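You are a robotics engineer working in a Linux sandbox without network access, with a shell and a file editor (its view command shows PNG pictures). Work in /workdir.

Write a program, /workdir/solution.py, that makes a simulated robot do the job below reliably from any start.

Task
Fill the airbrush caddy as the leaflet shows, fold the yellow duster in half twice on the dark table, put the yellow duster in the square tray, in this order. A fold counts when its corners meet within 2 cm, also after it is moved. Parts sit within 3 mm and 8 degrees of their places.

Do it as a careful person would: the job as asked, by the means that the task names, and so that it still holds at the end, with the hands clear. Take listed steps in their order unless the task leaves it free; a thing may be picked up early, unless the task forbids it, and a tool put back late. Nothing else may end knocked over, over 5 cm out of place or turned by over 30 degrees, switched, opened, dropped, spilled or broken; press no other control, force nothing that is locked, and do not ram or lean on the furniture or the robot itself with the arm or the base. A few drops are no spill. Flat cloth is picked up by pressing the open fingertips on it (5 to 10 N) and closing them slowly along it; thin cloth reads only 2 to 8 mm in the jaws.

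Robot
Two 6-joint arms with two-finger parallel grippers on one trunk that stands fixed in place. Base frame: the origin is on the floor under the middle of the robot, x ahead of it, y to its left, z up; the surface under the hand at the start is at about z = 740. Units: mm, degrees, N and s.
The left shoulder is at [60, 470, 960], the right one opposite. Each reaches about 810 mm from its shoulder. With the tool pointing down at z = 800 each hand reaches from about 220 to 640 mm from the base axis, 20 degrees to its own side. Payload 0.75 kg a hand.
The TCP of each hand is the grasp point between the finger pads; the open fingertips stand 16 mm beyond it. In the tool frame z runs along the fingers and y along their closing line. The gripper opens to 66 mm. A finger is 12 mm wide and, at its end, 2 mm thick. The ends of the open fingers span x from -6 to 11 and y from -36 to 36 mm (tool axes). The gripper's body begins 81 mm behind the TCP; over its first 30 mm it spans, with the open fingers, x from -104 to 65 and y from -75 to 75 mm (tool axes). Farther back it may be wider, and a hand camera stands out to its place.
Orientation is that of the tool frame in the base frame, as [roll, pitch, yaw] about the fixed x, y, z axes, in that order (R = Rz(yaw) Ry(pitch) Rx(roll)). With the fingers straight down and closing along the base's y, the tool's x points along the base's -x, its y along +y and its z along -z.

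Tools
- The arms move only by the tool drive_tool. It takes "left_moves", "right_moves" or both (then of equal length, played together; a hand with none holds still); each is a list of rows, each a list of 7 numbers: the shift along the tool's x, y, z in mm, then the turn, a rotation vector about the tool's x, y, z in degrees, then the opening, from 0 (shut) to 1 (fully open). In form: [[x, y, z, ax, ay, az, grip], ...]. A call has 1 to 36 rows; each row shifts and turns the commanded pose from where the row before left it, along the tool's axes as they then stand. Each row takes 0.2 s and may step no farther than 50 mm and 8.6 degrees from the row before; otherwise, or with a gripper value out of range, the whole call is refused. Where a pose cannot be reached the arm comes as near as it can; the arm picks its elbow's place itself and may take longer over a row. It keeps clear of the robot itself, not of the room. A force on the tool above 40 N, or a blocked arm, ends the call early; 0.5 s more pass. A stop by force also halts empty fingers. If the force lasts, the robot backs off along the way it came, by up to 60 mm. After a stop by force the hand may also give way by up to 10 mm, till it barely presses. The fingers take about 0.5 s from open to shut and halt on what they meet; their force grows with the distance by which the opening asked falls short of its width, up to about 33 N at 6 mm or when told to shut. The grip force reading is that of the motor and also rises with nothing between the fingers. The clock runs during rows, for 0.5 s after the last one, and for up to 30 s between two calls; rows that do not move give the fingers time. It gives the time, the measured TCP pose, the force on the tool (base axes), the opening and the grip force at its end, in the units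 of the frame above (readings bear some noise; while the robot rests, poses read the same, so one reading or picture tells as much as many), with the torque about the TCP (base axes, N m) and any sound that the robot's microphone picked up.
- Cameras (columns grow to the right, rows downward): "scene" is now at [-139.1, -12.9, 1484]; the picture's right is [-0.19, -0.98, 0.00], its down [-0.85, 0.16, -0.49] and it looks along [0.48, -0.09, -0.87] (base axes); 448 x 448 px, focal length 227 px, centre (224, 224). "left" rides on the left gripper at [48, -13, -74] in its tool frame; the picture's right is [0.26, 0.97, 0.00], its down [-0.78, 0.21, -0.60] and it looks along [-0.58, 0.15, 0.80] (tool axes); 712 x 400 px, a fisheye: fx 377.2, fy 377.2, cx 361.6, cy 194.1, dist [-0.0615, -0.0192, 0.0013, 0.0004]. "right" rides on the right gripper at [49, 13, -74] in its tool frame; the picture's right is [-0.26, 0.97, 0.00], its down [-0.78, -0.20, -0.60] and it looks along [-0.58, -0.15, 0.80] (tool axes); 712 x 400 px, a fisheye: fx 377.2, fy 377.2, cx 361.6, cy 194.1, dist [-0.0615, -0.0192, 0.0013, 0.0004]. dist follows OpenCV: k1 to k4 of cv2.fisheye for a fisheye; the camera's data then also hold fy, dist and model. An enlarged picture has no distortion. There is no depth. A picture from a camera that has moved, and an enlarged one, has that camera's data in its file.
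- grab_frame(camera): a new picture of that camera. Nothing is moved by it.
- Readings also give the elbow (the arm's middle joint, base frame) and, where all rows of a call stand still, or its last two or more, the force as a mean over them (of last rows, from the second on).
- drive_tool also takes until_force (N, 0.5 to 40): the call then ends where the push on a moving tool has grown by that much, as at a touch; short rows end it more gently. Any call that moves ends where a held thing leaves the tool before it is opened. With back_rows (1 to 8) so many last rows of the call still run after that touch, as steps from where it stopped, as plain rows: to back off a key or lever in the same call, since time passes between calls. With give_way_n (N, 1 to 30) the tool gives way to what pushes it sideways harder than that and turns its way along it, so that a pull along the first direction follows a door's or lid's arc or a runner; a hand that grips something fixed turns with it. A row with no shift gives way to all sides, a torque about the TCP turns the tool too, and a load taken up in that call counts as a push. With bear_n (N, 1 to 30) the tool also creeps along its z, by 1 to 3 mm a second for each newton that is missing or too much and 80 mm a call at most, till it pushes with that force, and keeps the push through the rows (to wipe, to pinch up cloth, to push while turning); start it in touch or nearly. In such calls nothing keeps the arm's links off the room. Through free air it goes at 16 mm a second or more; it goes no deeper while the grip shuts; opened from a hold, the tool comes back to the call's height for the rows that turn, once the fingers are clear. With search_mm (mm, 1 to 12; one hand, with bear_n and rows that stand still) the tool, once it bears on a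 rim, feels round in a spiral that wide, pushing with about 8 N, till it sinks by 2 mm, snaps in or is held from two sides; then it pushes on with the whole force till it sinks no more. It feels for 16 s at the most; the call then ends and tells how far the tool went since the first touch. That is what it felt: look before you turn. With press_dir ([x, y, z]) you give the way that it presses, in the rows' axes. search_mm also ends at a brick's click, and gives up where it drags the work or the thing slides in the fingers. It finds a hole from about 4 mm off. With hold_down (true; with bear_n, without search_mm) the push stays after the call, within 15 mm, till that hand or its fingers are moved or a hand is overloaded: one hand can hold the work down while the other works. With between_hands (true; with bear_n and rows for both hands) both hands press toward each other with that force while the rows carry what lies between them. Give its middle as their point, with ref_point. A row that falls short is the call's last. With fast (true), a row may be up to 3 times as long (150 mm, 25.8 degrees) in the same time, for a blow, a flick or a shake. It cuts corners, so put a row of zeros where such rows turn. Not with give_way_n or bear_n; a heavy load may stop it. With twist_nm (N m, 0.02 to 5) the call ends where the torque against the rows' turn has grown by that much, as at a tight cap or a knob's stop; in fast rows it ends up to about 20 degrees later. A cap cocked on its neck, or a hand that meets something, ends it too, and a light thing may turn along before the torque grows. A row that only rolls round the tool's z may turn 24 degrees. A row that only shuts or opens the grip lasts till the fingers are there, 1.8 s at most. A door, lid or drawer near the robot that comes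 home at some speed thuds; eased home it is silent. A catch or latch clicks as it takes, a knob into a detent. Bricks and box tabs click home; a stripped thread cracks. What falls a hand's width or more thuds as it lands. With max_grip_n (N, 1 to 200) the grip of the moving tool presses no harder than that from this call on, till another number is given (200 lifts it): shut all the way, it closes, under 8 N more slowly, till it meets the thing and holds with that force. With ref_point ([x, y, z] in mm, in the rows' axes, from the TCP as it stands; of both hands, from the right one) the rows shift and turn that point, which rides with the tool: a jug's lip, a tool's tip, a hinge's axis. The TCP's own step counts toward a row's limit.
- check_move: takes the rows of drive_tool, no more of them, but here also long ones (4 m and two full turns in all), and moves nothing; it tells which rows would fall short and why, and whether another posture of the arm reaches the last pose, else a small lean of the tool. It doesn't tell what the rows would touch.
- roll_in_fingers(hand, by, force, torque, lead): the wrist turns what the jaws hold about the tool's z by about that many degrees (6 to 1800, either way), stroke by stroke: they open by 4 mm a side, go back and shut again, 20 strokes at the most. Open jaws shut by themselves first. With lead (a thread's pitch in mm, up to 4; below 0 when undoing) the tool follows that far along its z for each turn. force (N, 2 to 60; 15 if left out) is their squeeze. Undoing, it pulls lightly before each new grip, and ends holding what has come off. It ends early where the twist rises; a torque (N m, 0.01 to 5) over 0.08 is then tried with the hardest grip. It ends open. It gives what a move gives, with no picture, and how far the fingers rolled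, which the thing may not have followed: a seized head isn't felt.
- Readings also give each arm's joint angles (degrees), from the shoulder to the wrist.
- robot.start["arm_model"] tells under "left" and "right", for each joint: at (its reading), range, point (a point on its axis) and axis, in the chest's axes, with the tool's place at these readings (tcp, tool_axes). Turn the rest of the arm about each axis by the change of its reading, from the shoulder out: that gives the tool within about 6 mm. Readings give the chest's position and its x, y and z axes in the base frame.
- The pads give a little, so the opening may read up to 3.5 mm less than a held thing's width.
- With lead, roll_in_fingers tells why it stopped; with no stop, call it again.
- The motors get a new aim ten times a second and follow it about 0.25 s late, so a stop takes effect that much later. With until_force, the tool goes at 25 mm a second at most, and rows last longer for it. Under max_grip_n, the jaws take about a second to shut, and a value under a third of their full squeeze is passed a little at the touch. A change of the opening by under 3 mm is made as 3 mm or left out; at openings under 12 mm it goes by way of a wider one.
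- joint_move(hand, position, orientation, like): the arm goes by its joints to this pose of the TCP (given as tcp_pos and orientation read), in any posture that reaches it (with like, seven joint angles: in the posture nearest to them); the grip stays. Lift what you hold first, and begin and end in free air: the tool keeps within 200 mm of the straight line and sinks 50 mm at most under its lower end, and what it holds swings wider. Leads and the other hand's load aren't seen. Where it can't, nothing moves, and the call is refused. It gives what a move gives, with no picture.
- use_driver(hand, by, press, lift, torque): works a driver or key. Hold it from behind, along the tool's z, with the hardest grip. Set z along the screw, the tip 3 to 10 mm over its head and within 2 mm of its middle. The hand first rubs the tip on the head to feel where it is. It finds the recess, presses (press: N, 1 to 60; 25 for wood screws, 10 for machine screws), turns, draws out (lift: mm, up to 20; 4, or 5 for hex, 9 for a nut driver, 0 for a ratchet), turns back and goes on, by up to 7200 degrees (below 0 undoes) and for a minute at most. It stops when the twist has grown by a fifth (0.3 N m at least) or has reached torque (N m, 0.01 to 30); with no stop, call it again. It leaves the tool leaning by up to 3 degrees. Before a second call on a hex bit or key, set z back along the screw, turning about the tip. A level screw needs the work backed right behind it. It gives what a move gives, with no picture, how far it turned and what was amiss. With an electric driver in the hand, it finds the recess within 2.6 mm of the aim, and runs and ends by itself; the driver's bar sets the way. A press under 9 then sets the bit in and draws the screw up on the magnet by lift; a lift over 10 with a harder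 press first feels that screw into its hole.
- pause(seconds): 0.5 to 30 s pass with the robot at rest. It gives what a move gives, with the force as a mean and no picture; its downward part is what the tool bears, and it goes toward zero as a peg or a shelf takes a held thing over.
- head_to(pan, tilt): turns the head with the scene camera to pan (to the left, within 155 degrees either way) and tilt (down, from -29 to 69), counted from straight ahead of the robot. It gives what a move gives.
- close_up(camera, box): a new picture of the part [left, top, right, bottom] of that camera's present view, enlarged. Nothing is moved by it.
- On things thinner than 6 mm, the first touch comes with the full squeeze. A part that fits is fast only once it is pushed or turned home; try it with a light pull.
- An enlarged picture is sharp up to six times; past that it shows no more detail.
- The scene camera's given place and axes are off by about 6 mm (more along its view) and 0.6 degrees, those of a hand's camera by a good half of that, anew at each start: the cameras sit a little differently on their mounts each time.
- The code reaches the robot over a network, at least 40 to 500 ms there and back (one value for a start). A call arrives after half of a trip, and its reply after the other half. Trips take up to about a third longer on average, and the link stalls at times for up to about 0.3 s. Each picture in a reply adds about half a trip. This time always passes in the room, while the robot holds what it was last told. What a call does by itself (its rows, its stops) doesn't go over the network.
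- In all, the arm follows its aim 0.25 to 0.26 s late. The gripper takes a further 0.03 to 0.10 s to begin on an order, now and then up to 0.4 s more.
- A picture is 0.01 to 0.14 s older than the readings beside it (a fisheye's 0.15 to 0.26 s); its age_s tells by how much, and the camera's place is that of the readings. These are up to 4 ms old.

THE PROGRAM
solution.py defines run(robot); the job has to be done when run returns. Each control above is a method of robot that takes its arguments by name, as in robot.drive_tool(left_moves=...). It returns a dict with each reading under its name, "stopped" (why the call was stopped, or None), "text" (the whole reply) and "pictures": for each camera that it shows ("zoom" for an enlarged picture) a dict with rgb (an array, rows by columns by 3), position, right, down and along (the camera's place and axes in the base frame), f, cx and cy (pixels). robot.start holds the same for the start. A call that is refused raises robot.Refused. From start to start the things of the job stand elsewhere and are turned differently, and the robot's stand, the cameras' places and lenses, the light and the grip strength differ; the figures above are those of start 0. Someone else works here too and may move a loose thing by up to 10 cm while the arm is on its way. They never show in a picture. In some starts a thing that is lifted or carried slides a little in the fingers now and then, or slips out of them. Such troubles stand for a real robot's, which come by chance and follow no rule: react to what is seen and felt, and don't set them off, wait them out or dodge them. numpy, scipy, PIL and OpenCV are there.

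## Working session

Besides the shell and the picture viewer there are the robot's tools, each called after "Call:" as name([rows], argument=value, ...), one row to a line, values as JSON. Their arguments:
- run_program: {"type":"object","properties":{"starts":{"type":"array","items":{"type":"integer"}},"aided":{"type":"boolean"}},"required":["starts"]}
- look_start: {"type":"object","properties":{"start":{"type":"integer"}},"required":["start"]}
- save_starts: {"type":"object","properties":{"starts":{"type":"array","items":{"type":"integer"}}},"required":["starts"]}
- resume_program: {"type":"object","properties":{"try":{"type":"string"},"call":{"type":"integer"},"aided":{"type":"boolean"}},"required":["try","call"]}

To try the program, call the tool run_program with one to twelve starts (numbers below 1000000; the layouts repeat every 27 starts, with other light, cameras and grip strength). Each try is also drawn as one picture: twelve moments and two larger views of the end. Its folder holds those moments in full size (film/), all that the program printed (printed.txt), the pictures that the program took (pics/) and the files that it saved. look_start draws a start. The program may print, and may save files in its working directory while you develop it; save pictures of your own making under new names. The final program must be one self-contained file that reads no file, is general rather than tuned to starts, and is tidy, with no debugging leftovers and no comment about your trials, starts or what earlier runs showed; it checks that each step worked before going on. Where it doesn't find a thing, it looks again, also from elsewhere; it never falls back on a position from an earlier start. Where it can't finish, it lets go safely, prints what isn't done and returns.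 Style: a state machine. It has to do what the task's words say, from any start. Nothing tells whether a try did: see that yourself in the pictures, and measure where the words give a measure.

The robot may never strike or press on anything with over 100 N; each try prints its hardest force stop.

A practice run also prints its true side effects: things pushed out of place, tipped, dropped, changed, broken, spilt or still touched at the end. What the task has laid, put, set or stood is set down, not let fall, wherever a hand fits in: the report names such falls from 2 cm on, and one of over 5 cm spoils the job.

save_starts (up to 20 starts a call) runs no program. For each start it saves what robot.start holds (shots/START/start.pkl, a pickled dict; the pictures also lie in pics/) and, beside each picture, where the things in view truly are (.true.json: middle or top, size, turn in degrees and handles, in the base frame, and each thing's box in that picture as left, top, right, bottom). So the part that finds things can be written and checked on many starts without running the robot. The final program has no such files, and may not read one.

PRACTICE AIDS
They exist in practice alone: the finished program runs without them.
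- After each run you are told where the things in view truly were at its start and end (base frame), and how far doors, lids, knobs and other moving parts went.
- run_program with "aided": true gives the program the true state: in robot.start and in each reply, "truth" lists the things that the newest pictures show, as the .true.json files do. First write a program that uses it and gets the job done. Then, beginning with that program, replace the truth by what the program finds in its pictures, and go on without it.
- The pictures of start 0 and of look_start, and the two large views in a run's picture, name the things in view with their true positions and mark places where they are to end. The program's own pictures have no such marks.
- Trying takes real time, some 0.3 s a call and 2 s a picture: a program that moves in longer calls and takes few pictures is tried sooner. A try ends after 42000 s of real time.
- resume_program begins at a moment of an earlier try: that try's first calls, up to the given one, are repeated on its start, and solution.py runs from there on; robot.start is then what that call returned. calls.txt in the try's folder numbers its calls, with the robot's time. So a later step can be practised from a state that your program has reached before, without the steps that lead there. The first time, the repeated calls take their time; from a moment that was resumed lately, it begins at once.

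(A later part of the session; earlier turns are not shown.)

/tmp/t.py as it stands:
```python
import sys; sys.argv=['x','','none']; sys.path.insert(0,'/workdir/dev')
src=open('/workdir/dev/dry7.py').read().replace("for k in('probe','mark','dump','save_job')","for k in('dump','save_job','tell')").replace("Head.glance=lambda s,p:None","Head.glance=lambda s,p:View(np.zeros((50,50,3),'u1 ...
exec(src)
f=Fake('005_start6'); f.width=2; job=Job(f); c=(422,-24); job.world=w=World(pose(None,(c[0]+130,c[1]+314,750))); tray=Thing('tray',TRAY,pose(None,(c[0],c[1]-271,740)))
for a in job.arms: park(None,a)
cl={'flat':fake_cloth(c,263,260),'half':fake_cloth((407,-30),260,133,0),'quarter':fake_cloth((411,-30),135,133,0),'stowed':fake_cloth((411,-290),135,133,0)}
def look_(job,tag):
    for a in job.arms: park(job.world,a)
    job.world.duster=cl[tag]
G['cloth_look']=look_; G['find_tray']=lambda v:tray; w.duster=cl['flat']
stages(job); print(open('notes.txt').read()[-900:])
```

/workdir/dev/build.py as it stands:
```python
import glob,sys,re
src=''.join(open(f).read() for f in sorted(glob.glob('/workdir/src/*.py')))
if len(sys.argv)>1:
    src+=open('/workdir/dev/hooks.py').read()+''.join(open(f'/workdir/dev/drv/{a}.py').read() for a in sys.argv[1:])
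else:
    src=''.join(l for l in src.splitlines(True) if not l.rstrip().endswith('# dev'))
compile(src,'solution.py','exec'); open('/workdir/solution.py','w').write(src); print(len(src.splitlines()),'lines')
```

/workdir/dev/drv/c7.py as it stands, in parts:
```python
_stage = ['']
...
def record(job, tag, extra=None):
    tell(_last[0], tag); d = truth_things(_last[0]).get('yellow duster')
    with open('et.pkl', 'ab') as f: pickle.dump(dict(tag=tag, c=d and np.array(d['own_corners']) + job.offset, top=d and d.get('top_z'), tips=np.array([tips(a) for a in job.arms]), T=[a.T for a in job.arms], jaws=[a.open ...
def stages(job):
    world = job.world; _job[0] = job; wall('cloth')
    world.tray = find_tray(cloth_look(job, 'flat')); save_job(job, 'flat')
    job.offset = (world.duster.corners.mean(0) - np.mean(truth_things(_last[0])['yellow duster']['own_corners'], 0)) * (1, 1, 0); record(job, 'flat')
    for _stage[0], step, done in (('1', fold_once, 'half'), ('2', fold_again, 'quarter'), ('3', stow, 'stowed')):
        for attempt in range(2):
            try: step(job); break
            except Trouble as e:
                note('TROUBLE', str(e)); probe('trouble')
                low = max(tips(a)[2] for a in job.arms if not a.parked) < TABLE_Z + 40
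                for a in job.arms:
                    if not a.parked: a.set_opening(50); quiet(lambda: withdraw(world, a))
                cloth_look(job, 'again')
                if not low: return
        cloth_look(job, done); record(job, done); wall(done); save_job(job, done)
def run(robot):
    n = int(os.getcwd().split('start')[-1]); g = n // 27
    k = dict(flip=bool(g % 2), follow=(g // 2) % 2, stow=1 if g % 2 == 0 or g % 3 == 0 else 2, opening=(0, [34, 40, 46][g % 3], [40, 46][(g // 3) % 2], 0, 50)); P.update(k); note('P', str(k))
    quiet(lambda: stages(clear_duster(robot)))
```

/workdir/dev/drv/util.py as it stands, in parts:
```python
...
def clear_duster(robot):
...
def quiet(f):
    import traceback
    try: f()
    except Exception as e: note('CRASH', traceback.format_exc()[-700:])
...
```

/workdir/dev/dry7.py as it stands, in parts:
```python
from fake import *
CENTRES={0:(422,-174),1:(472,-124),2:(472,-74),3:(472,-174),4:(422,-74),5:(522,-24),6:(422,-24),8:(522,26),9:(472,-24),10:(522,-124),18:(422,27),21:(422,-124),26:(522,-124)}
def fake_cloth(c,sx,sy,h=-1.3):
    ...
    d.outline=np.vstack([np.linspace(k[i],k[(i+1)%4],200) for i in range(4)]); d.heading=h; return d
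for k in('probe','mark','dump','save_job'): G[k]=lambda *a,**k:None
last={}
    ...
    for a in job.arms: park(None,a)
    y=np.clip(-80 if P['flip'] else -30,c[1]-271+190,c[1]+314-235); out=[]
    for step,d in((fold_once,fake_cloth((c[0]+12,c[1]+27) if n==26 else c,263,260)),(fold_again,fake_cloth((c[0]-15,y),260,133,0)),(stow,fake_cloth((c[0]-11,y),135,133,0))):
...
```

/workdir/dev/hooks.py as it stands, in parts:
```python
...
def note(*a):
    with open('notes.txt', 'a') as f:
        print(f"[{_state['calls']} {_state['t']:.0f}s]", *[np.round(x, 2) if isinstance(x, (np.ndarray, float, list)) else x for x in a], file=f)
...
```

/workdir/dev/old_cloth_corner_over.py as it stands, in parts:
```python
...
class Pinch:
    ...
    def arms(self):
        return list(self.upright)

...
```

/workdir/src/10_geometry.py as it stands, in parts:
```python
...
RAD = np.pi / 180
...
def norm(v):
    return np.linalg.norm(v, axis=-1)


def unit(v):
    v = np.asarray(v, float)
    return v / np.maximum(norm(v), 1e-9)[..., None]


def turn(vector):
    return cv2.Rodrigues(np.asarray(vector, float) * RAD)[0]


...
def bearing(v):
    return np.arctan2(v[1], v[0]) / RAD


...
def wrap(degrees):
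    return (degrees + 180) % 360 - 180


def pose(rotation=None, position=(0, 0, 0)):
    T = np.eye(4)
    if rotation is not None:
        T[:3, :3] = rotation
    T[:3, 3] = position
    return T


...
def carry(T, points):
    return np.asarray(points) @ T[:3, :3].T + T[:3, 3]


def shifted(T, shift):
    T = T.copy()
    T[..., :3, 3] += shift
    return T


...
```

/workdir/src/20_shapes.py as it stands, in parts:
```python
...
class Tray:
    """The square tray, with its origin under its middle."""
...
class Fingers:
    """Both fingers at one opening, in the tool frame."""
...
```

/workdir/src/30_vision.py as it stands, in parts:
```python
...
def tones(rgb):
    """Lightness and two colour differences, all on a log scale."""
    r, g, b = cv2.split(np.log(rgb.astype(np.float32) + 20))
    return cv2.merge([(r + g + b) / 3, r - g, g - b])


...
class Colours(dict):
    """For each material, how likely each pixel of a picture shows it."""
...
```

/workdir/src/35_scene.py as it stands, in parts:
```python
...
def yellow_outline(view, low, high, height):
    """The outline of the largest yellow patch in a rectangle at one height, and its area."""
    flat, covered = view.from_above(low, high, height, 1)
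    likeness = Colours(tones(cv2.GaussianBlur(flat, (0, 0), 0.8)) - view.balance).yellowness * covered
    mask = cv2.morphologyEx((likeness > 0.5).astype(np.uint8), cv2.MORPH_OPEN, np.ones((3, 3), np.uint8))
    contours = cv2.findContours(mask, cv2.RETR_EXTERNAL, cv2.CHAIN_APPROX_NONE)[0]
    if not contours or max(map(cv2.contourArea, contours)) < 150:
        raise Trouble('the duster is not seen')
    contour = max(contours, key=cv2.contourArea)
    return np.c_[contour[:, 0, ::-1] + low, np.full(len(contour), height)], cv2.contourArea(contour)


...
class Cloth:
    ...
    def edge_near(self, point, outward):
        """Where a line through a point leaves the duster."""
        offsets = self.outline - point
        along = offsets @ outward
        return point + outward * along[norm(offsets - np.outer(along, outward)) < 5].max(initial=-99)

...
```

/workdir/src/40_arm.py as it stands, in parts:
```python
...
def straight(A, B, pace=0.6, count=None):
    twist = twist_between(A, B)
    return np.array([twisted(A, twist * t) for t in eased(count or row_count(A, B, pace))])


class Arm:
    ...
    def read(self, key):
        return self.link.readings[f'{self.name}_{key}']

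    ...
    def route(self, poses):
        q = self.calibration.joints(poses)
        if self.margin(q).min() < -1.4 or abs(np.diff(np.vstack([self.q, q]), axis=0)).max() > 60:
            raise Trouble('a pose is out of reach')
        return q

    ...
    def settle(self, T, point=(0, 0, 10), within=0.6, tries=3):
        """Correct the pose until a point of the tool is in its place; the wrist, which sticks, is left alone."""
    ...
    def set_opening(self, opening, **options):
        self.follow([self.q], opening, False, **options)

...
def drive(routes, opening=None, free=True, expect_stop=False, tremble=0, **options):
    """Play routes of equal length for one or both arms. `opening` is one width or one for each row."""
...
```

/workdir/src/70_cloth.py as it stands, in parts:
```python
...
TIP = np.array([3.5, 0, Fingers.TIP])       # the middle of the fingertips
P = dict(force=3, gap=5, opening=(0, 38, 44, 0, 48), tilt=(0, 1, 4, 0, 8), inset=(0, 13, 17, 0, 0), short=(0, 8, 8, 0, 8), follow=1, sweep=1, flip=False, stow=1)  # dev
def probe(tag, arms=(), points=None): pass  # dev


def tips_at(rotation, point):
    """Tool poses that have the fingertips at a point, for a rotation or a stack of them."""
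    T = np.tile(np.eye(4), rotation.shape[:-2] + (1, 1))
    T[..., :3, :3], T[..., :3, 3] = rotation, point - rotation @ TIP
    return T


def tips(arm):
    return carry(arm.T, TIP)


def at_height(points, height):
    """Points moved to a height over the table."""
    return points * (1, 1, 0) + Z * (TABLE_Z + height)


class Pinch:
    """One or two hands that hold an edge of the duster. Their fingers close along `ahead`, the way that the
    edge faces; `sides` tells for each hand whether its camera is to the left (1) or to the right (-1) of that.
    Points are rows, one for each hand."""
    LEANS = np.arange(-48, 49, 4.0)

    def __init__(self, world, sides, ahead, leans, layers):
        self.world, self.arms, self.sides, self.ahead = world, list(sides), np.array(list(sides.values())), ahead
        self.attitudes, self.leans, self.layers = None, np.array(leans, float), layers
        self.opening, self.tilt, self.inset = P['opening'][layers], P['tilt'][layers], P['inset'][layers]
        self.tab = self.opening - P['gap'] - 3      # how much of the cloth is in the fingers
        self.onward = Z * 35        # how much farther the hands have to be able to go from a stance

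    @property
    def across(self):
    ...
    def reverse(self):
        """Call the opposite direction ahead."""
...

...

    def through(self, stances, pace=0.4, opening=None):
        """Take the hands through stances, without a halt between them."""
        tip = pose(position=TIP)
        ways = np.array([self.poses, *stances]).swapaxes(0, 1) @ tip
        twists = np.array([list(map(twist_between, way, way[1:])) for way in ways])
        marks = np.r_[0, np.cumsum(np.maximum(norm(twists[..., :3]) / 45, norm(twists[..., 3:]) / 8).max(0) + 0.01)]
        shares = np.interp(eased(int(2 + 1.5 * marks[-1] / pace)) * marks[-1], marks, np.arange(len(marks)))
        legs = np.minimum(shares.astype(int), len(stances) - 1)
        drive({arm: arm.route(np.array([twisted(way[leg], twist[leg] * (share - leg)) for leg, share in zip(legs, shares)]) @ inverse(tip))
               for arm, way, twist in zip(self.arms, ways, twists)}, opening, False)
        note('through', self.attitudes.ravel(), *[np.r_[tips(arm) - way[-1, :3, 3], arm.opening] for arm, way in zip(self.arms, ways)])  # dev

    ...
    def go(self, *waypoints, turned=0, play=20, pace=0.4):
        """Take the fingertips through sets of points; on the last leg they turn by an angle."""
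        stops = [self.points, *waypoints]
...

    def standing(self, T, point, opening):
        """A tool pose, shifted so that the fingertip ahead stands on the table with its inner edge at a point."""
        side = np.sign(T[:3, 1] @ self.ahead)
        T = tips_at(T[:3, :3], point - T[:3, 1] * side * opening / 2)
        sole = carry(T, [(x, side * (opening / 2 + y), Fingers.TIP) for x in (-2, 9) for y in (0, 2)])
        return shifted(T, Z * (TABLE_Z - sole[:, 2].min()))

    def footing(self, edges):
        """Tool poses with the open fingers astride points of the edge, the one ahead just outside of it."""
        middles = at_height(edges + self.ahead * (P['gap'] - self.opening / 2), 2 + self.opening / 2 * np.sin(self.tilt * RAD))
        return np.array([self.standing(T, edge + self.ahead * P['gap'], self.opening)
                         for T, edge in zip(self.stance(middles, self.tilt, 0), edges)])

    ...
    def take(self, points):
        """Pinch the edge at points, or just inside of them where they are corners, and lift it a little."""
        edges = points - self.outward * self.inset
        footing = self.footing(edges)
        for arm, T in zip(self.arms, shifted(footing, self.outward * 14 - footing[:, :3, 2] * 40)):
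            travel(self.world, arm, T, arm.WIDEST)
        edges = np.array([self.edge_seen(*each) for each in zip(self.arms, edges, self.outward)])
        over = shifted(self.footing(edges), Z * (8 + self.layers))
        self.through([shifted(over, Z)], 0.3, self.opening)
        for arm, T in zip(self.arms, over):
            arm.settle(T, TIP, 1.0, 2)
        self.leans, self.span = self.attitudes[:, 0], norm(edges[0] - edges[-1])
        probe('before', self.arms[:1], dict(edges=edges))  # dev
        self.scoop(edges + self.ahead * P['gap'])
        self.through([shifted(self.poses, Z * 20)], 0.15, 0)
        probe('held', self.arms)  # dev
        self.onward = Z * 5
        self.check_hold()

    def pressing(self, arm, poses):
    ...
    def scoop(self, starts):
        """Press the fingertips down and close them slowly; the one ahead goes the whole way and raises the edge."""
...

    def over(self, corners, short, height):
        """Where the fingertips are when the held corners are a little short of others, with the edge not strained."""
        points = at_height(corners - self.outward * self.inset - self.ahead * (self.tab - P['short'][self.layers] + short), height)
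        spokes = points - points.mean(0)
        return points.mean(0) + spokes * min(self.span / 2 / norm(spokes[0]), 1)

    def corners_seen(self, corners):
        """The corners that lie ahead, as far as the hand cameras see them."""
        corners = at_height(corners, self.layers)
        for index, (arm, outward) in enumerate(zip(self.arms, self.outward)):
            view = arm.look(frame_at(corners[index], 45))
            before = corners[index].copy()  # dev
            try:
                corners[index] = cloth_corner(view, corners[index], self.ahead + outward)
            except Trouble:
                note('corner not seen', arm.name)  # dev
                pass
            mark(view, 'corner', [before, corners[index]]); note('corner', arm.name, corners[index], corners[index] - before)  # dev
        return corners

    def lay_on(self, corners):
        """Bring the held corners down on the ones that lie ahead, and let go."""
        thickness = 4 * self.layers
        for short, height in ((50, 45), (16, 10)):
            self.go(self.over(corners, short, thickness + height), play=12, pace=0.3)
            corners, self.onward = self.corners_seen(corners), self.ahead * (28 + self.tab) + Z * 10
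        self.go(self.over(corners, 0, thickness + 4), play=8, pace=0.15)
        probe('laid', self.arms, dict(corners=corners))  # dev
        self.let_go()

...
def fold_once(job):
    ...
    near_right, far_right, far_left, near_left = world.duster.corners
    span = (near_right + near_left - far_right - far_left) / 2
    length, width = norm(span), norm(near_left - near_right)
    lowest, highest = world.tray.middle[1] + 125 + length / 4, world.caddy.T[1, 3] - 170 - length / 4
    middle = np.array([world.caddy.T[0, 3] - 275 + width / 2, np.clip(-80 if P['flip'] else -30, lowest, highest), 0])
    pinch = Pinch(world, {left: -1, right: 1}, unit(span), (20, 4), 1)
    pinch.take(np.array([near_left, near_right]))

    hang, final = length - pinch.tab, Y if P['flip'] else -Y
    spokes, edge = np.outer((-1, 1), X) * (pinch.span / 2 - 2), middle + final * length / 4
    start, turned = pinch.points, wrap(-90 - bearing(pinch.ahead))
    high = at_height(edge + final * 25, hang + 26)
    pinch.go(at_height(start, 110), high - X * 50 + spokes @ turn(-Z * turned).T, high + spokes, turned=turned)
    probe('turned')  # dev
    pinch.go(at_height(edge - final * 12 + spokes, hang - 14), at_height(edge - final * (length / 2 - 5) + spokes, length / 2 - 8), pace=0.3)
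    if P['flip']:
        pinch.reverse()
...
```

```bash
cd /workdir; cp src/70_cloth.py dev/70_cloth_019.py; python - <<'E'
import re
p='src/35_scene.py'; s=open(p).read()
s=s.replace("""    likeness = Colours(tones(cv2.GaussianBlur(flat, (0, 0), 0.8)) - view.balance).yellowness * covered
    mask = cv2.morphologyEx((likeness > 0.5).astype(np.uint8), cv2.MORPH_OPEN, np.ones((3, 3), np.uint8))
""","""    image = tones(cv2.GaussianBlur(flat, (0, 0), 0.8)) - view.balance
    mask = cv2.morphologyEx(np.uint8(Colours(image).yellowness * covered > 0.5), cv2.MORPH_OPEN, np.ones((3, 3), np.uint8))
    # The sheen on a fold is paler than the rest.
    mask |= cv2.morphologyEx(mask, cv2.MORPH_CLOSE, np.ones((15, 15), np.uint8)) & (image[..., 2] > 0.22) & (image[..., 0] > -0.1)
""")
open(p,'w').write(s)

p='src/70_cloth.py'; s=open(p).read()
s=re.sub(r"P = dict\(.*\n","P = dict(force=3, gap=5, opening=(0, 36, 36, 0, 44), tilt=(0, 1, 4, 0, 8), inset=(0, 13, 18, 0, 0), slope=0.62, stretch=4, drop=9, iron=-3, pat=0, share=0.5, tow=42)  # dev\n",s)
s=s.replace("        self.tab = self.opening - P['gap'] - 3      # how much of the cloth is in the fingers\n","")
s=s.replace("    LEANS = np.arange(-48, 49, 4.0)\n","    LEANS = np.arange(-48, 49, 4.0)\n    TAB = 26.0      # how much of the cloth is in the fingers\n")
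s=s.replace("self.tab","self.TAB").replace("pinch.tab","pinch.TAB")
s=s.replace("for arm, way, twist in zip(self.arms, ways, twists)}, opening, False)","for arm, way, twist in zip(self.arms, ways, twists)}, opening, free)")
s=s.replace("def through(self, stances, pace=0.4, opening=None):","def through(self, stances, pace=0.4, opening=None, free=True):")
s=s.replace("self.through([shifted(self.poses, Z * 20)], 0.15, 0)","self.through([shifted(self.poses, Z * 20)], 0.15, 0, False)")
a=s.index("    def standing("); b=s.index("    def footing(")
s=s[:a]+'''    def standing(self, T, point, opening, finger=1):
        """A tool pose, shifted so that the fingertip ahead (1) or behind (-1) stands with its inner edge at a point."""
        side = finger * np.sign(T[:3, 1] @ self.ahead)
        T = tips_at(T[:3, :3], point - T[:3, 1] * side * opening / 2)
        sole = carry(T, [(x, side * (opening / 2 + y), Fingers.TIP) for x in (-2, 9) for y in (0, 2)])
        return shifted(T, Z * (point[2] - sole[:, 2].min()))

'''+s[b:]
s=s.replace("self.standing(T, edge + self.ahead * P['gap'], self.opening)","self.standing(T, at_height(edge + self.ahead * P['gap'], 0), self.opening)")
s=s.replace("self.scoop(edges + self.ahead * P['gap'])","self.scoop(at_height(edges + self.ahead * P['gap'], 0))")
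a=s.index("    def over("); b=s.index("    def corners_seen(")
s=s[:a]+'''    def over(self, corners, short, height):
        """Where the fingertips are when the held corners are a little short of others, with the edge just taut."""
        points = at_height(corners - self.outward * self.inset - self.ahead * (self.TAB + short), height)
        return points.mean(0) + unit(points - points.mean(0)) * (self.span + P['stretch']) / 2

'''+s[b:]
a=s.index("    def lay_on(")
s=s[:a]+'''    def lay_on(self, corners, radius):
        """Bring the held corners down on the ones that lie ahead, let go and smooth them.
        The layers do not slide on each other, so the fold has to roll to its place while the hands are high."""
        thickness = 4 * self.layers
        corners = self.corners_seen(corners)
        waypoints = [self.over(corners, radius - self.TAB, radius - self.TAB + 2)]
        for height in (85, 42):
            self.go(*waypoints, self.over(corners, P['slope'] * height, thickness + height), play=12, pace=0.3)
            corners, waypoints = self.corners_seen(corners), []
            record(_job[0], f'{_stage[0]} at {height}', dict(corners=corners))  # dev
        goals = self.over(corners, P['slope'] * P['drop'] / 2, thickness + P['drop'])
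        self.go(goals + Z * 4 - self.ahead * 2, play=8, pace=0.15)
        for arm, goal in zip(self.arms, goals):
            arm.settle(tips_at(arm.T[:3, :3], goal), TIP, 1.5, 2)
        probe('laid', self.arms, dict(corners=corners, goals=goals))  # dev
        self.let_go()
        self.smooth(corners)
        self.leave()

    def let_go(self):
        """Open the finger ahead, so that the edge falls that way."""
        widths = np.linspace(8, 44, 5)
        ways = [np.array([shifted(T, (Z * abs(T[2, 1]) + self.ahead) * (width - 4) / 2) for width in widths]) for T in self.poses]
        drive({arm: arm.route(way) for arm, way in zip(self.arms, ways)}, widths, False)
        self.through([shifted(self.poses, Z * 18)], 0.2)
        probe('opened', self.arms)  # dev

    def smooth(self, corners):
        """Hold the cloth down with one fingertip, and stroke the kink out of its edge with the other."""
        anchors = at_height(corners - self.outward * 12 - self.ahead * 42, 4 * self.layers)
        stance, widths = self.stance(anchors + self.ahead * 12 + Z * 6, P['iron'], 0), np.linspace(6, 36 if P['pat'] else 52, 9)
        ways = [[self.standing(T, anchor, width, -1) for width in widths] for T, anchor in zip(stance, anchors)]
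        starts = np.array([way[0] for way in ways])
        self.through([shifted(starts, Z * 26)], 0.3, 6)
        self.through([shifted(starts, Z * 6)], 0.2)
        drive({arm: np.vstack([arm.route(straight(arm.T, way[0], count=2)), self.pressing(arm, [way[0], *way, way[-1]])])
               for arm, way in zip(self.arms, ways)}, np.r_[6, 6, 6, widths, widths[-1]], False)
        note('stroked', *[np.r_[tips(arm) - carry(way[-1], TIP), arm.read('wrist_force'), np.arcsin(arm.T[2, 1]) / RAD] for arm, way in zip(self.arms, ways)])  # dev
        probe('stroked', self.arms)  # dev
        if P['pat']:
            ends = [self.standing(pose(turn(self.across * 6) @ way[-1][:3, :3]), anchor + self.ahead * widths[-1], widths[-1]) for way, anchor in zip(ways, anchors)]
            drive({arm: self.pressing(arm, straight(way[-1], end, count=6)) for arm, way, end in zip(self.arms, ways, ends)}, free=False)
            probe('patted', self.arms)  # dev
        self.through([shifted(self.poses, Z * 25)], 0.2, free=False)
        probe('smoothed', self.arms)  # dev

    def leave(self):
        up = self.points + Z * 30
        self.go(up, up + Z * 30 + [Y * 70 * arm.side for arm in self.arms], play=8)


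def fold_once(job):
    """Take the duster up by its near edge, turn it, lay half of it down and the other half on that."""
    world, (left, right) = job.world, job.arms
    near_right, far_right, far_left, near_left = world.duster.corners
    span = (near_right + near_left - far_right - far_left) / 2
    length, width = norm(span), norm(near_left - near_right)
    lowest, highest = world.tray.middle[1] + 110 + length / 4, world.caddy.T[1, 3] - 170 - length / 4
    middle = np.array([world.caddy.T[0, 3] - 280 + width / 2, np.clip(-110, lowest, highest), 0])
    pinch = Pinch(world, {left: -1, right: 1}, unit(span), (20, 4), 1)
    pinch.take(np.array([near_left, near_right]))

    hang = length - pinch.TAB
    spokes, edge = np.outer((-1, 1), X) * pinch.span / 2, middle + Y * length / 4
    start, turned = pinch.points, wrap(-90 - bearing(pinch.ahead))
    high = at_height(edge + Y * 15, hang + 20)
    pinch.go(at_height(start, 110), high - X * 50 + spokes @ turn(-Z * turned).T, high + spokes, turned=turned)
    pinch.go(at_height(edge - Y * 25 + spokes, hang - 18), at_height(edge - Y * (length / 2 + 8) + spokes, length / 2 - 18), pace=0.3)
    pinch.reverse()
    probe('half down')  # dev
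    pinch.lay_on(at_height(edge + pinch.outward * width / 2, 1), length / 2)


def fold_again(job):
    """Turn the near end of the halved duster over onto its far end."""
    world, (left, right) = job.world, job.arms
    near_right, far_right, far_left, near_left = world.duster.corners
    span = (near_right + near_left - far_right - far_left) / 2
    pinch = Pinch(world, {left: -1, right: 1}, unit(span), (28, -20), 2)
    pinch.take(np.array([near_left, near_right]))
    pinch.reverse()
    pinch.go(at_height(pinch.points, norm(span) / 2 - 18), pace=0.3)
    probe('risen')  # dev
    pinch.lay_on(np.array([far_left, far_right]) - pinch.ahead * 52, norm(span) / 2)


def stow(job):
    """Take the folded duster by a fold and draw it into the tray."""
    world, arm, tray = job.world, job.arms[1], job.world.tray
    near_right, far_right, far_left, near_left = world.duster.corners
    span = (near_right + far_right - far_left - near_left) / 2
    pinch = Pinch(world, {arm: -1}, unit(span), (0,), 4)
    pinch.take(world.duster.edge_near(near_right + (far_right - near_right) * P['share'], unit(span))[None])
    turned = (bearing(tray.T[:3, 0]) - bearing(span) + 45) % 90 - 45
    ahead = turn(Z * turned) @ pinch.ahead
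    goal = at_height(tray.middle + ahead * (norm(span) / 2 - pinch.TAB + 18), Tray.FLOOR + 16)[None]
    pinch.go(at_height(pinch.points, P['tow']), at_height(goal - ahead * 40, P['tow']), turned=turned, pace=0.3)
    probe('over tray')  # dev
    pinch.go(goal, play=12, pace=0.25)
    probe('laid', pinch.arms)  # dev
    pinch.let_go()
    pinch.leave()
'''
s=s.replace("def probe(tag, arms=(), points=None): pass  # dev","def probe(*a): pass  # dev\nrecord, _job, _stage = probe, [0], ['']  # dev")
open(p,'w').write(s)
p='dev/dry7.py'; s=open(p).read()
s=s.replace("np.clip(-80 if P['flip'] else -30,c[1]-271+190,c[1]+314-235)","np.clip(-110,c[1]-271+175,c[1]+314-235)").replace("('probe','mark','dump','save_job')","('probe','mark','dump','save_job')").replace("for k in('probe'","G['record']=lambda *a:None\nfor k in('probe'")
open(p,'w').write(s)
E
python dev/build.py util none; cd dev; time python dry7.py "" 6,21,26,8,0,5
```

```text
2517 lines
0 (422, -174) [-20,-4][-20,0,-16,0] v[81,80,148,135,55,118,64,118] | [-32,28][-32,0,28,0] v[66,66,49,76,1,8,38,42] | [0][0,0] vNone 186 3
5 (522, -24) FAIL a pose is out of reach fold_once2215 lay_on2161 smooth2179 through2037 | FAIL a pose is out of reach fold_again2228 lay_on2160 let19 let_go2168 | FAIL the hands do not reach the duster stow2237 take2096 footing2073 stance2027 130 2
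6 (422, -24) [-16,-4][-16,0,-16,0] v[81,81,150,135,62,117,69,118] | [-32,28][-32,0,28,0] v[66,66,49,76,1,8,38,42] | FAIL the hands do not reach the duster stow2237 take2092 footing2073 stance2027 149 3
8 (522, 26) FAIL a pose is out of reach fold_once2215 lay_on2160 let19 let_go2168 | FAIL a pose is out of reach fold_again2228 lay_on2160 let19 let_go2168 | [0][0,0] vNone 148 3
21 (422, -124) [-20,-4][-20,0,-16,0] v[81,80,148,135,55,118,64,118] | [-32,28][-32,0,28,0] v[66,66,49,76,1,8,38,42] | [0][0,0] vNone 183 4
26 (522, -124) FAIL a pose is out of reach fold_once2215 lay_on2161 smooth2179 through2037 | FAIL a pose is out of reach fold_again2228 lay_on2160 let19 let_go2168 | [0][0,0] vNone 159 3
real	0m18.541s
user	0m18.091s
sys	0m0.420s
```

```bash
cd /workdir; sed -i 's/world.tray.middle\[1\] + 110 + length/world.tray.middle[1] + 128 + length/' src/70_cloth.py; python - <<'E'
s=open('dev/drv/c7.py').read()
a=s.index("    k = dict(flip")
s=s[:a]+"""    o = [32, 38][g % 2]
    k = dict(slope=[.5, .65, .8][g % 3], pat=(g // 3) % 2, stretch=[2, 6][(g // 6) % 2], iron=[-2, -4][(g // 2) % 2], share=[.5, .7][g % 2], opening=(0, o, o + 2, 0, 44)); P.update(k); note('P', str(k))
    quiet(lambda: stages(clear_duster(robot)))
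"""
s=s.replace("if not a.parked: a.set_opening(50)","if not a.parked: a.set_opening(44)")
open('dev/drv/c8.py','w').write(s)
s=open('/tmp/t.py').read().replace("(422,-24)","(422,-124)").replace("(407,-30)","(407,-110)").replace("(411,-30)","(411,-110)").replace("(411,-290)","(411,-390)")
s=s.replace("exec(src)","exec(src.replace(\"G['record']=lambda *a:None\",''))")
open('/tmp/t.py','w').write(s)
E
python dev/build.py util c8; cd dev; cat fake.py | head -30; python /tmp/t.py 2>&1 | tail -20
```

```text
2550 lines
import pickle,json,sys,os,time
os.environ.setdefault('OPENBLAS_NUM_THREADS','1')
os.makedirs('/tmp/fake',exist_ok=True); os.chdir('/tmp/fake'); open('notes.txt','w')
G={}; exec(compile(open('/workdir/solution.py').read(),'/workdir/solution.py','exec'),G); globals().update(G)
class Fake:
    class Refused(Exception): pass
    def __init__(s,run):
        n=int(run.split('start')[1])%27; s.tiles=pickle.load(open(f'/workdir/dev/cache/{run}.pkl','rb'))[0]; s.k=-1
        s.start=pickle.load(open(f'/workdir/shots/{n}/start.pkl','rb')); s.r={k:v for k,v in s.start.items() if k!='pictures'}; s.aim={}; s.t=0; s.width=10; s.pics=0
        s.truth=[t for c in('scene','left','right') for t in json.load(open(f'/workdir/shots/{n}/pics/000_{c}.true.json'))['things']]
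    def put(s,h,T):
        c=Chain(1 if h=='left' else -1); s.aim[h]=T; q=c.joints(T); assert abs(c.forward(q)-T).max()<8,('reach',q)
        old=np.delete(s.r[h+'_joint angles'],2); w=np.array([.3,.7,.5,.25,.15,.35]); b=np.array([0,1.2,.5,0,0,0])
        s.r[h+'_joint angles']=np.insert(np.clip(old,q+b-w,q+b+w),2,0)
    def rep(s,**k): return dict(s.r,stopped=None,text='',time_s=s.t,truth=s.truth,**k)
    def joint_move(s,hand,position,orientation,like=None): s.t+=2; s.put(hand,pose(Rotation.from_euler('xyz',orientation,degrees=True).as_matrix(),position)); return s.rep()
    def head_to(s,**k): return s.rep()
    def grab_frame(s,camera): return s.rep(pictures=s.start['pictures'])
    def close_up(s,camera,box):
        if camera=='scene': s.k+=1; return s.rep(pictures={'zoom':s.tiles[s.k%6]})
        s.pics+=1; s.t+=.5; return s.rep(pictures={'zoom':dict(s.start['pictures'][camera],rgb=np.zeros((712,712,3),'u1'),cx=356,cy=356)})
    def drive_tool(s,**k):
        for h in('left','right'):
            rows=k.get(h+'_moves',[]); assert len(rows)<=36
            for r in rows:
                assert norm(r[:3])<=50 and norm(r[3:6])<=8.6
                s.put(h,s.aim[h]@pose(turn(r[3:6]),r[:3])); s.r[h+'_opening']=r[6]*66 or s.width
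        s.t+=.2*max(len(k.get(h+'_moves',[])) for h in('left','right'))+.8
        return s.rep()
real=G['_search']
[ 0. -0.  0.  6.] [0. 0. 0. 6.]
[77 154s] through [-32.  -3.  24.  -3.] [-0.  0. -0.  6.] [0.06 0.04 0.05 6.  ]
[78 157s] stroked [ -6.72   7.24 -21.3    0.4    0.2   -0.3    1.48] [ -7.11  -4.12 -12.12   0.3    0.1   -0.8   -1.57]
[81 161s] through [-32.  -3.  24.  -3.] [ 0. -0.  0. 52.] [ 0.09  0.05  0.07 52.  ]
[84 165s] through [-32.   0.  24.   0.] [ 0. -0.  0. 52.] [ 0.  0.  0. 52.]
[86 175s] WALL quarter 21:38:44
[88 180s] edge right [0. 0. 0.]
[89 182s] through [0. 8.] [-0. -0. -0. 44.]
[91 185s] press [ -5.97  -4.82 -10.15   0.3    0.1   -0.8 ]
[92 189s] closed [ -5.97  -5.15 -10.71   0.3    0.1   -0.8    2.     0.1 ]
[93 191s] through [0. 8.] [0.05 0.04 0.04 2.  ]
[95 200s] through [0. 0.] [-0.01 -0.   -0.02  2.  ]
[96 202s] through [0. 0.] [-0. -0. -0.  2.]
[99 207s] through [0. 0.] [ 0. -0.  0. 44.]
[101 210s] through [0. 0.] [ 0. -0.  0. 44.]
[102 213s] WALL stowed 21:38:45
```

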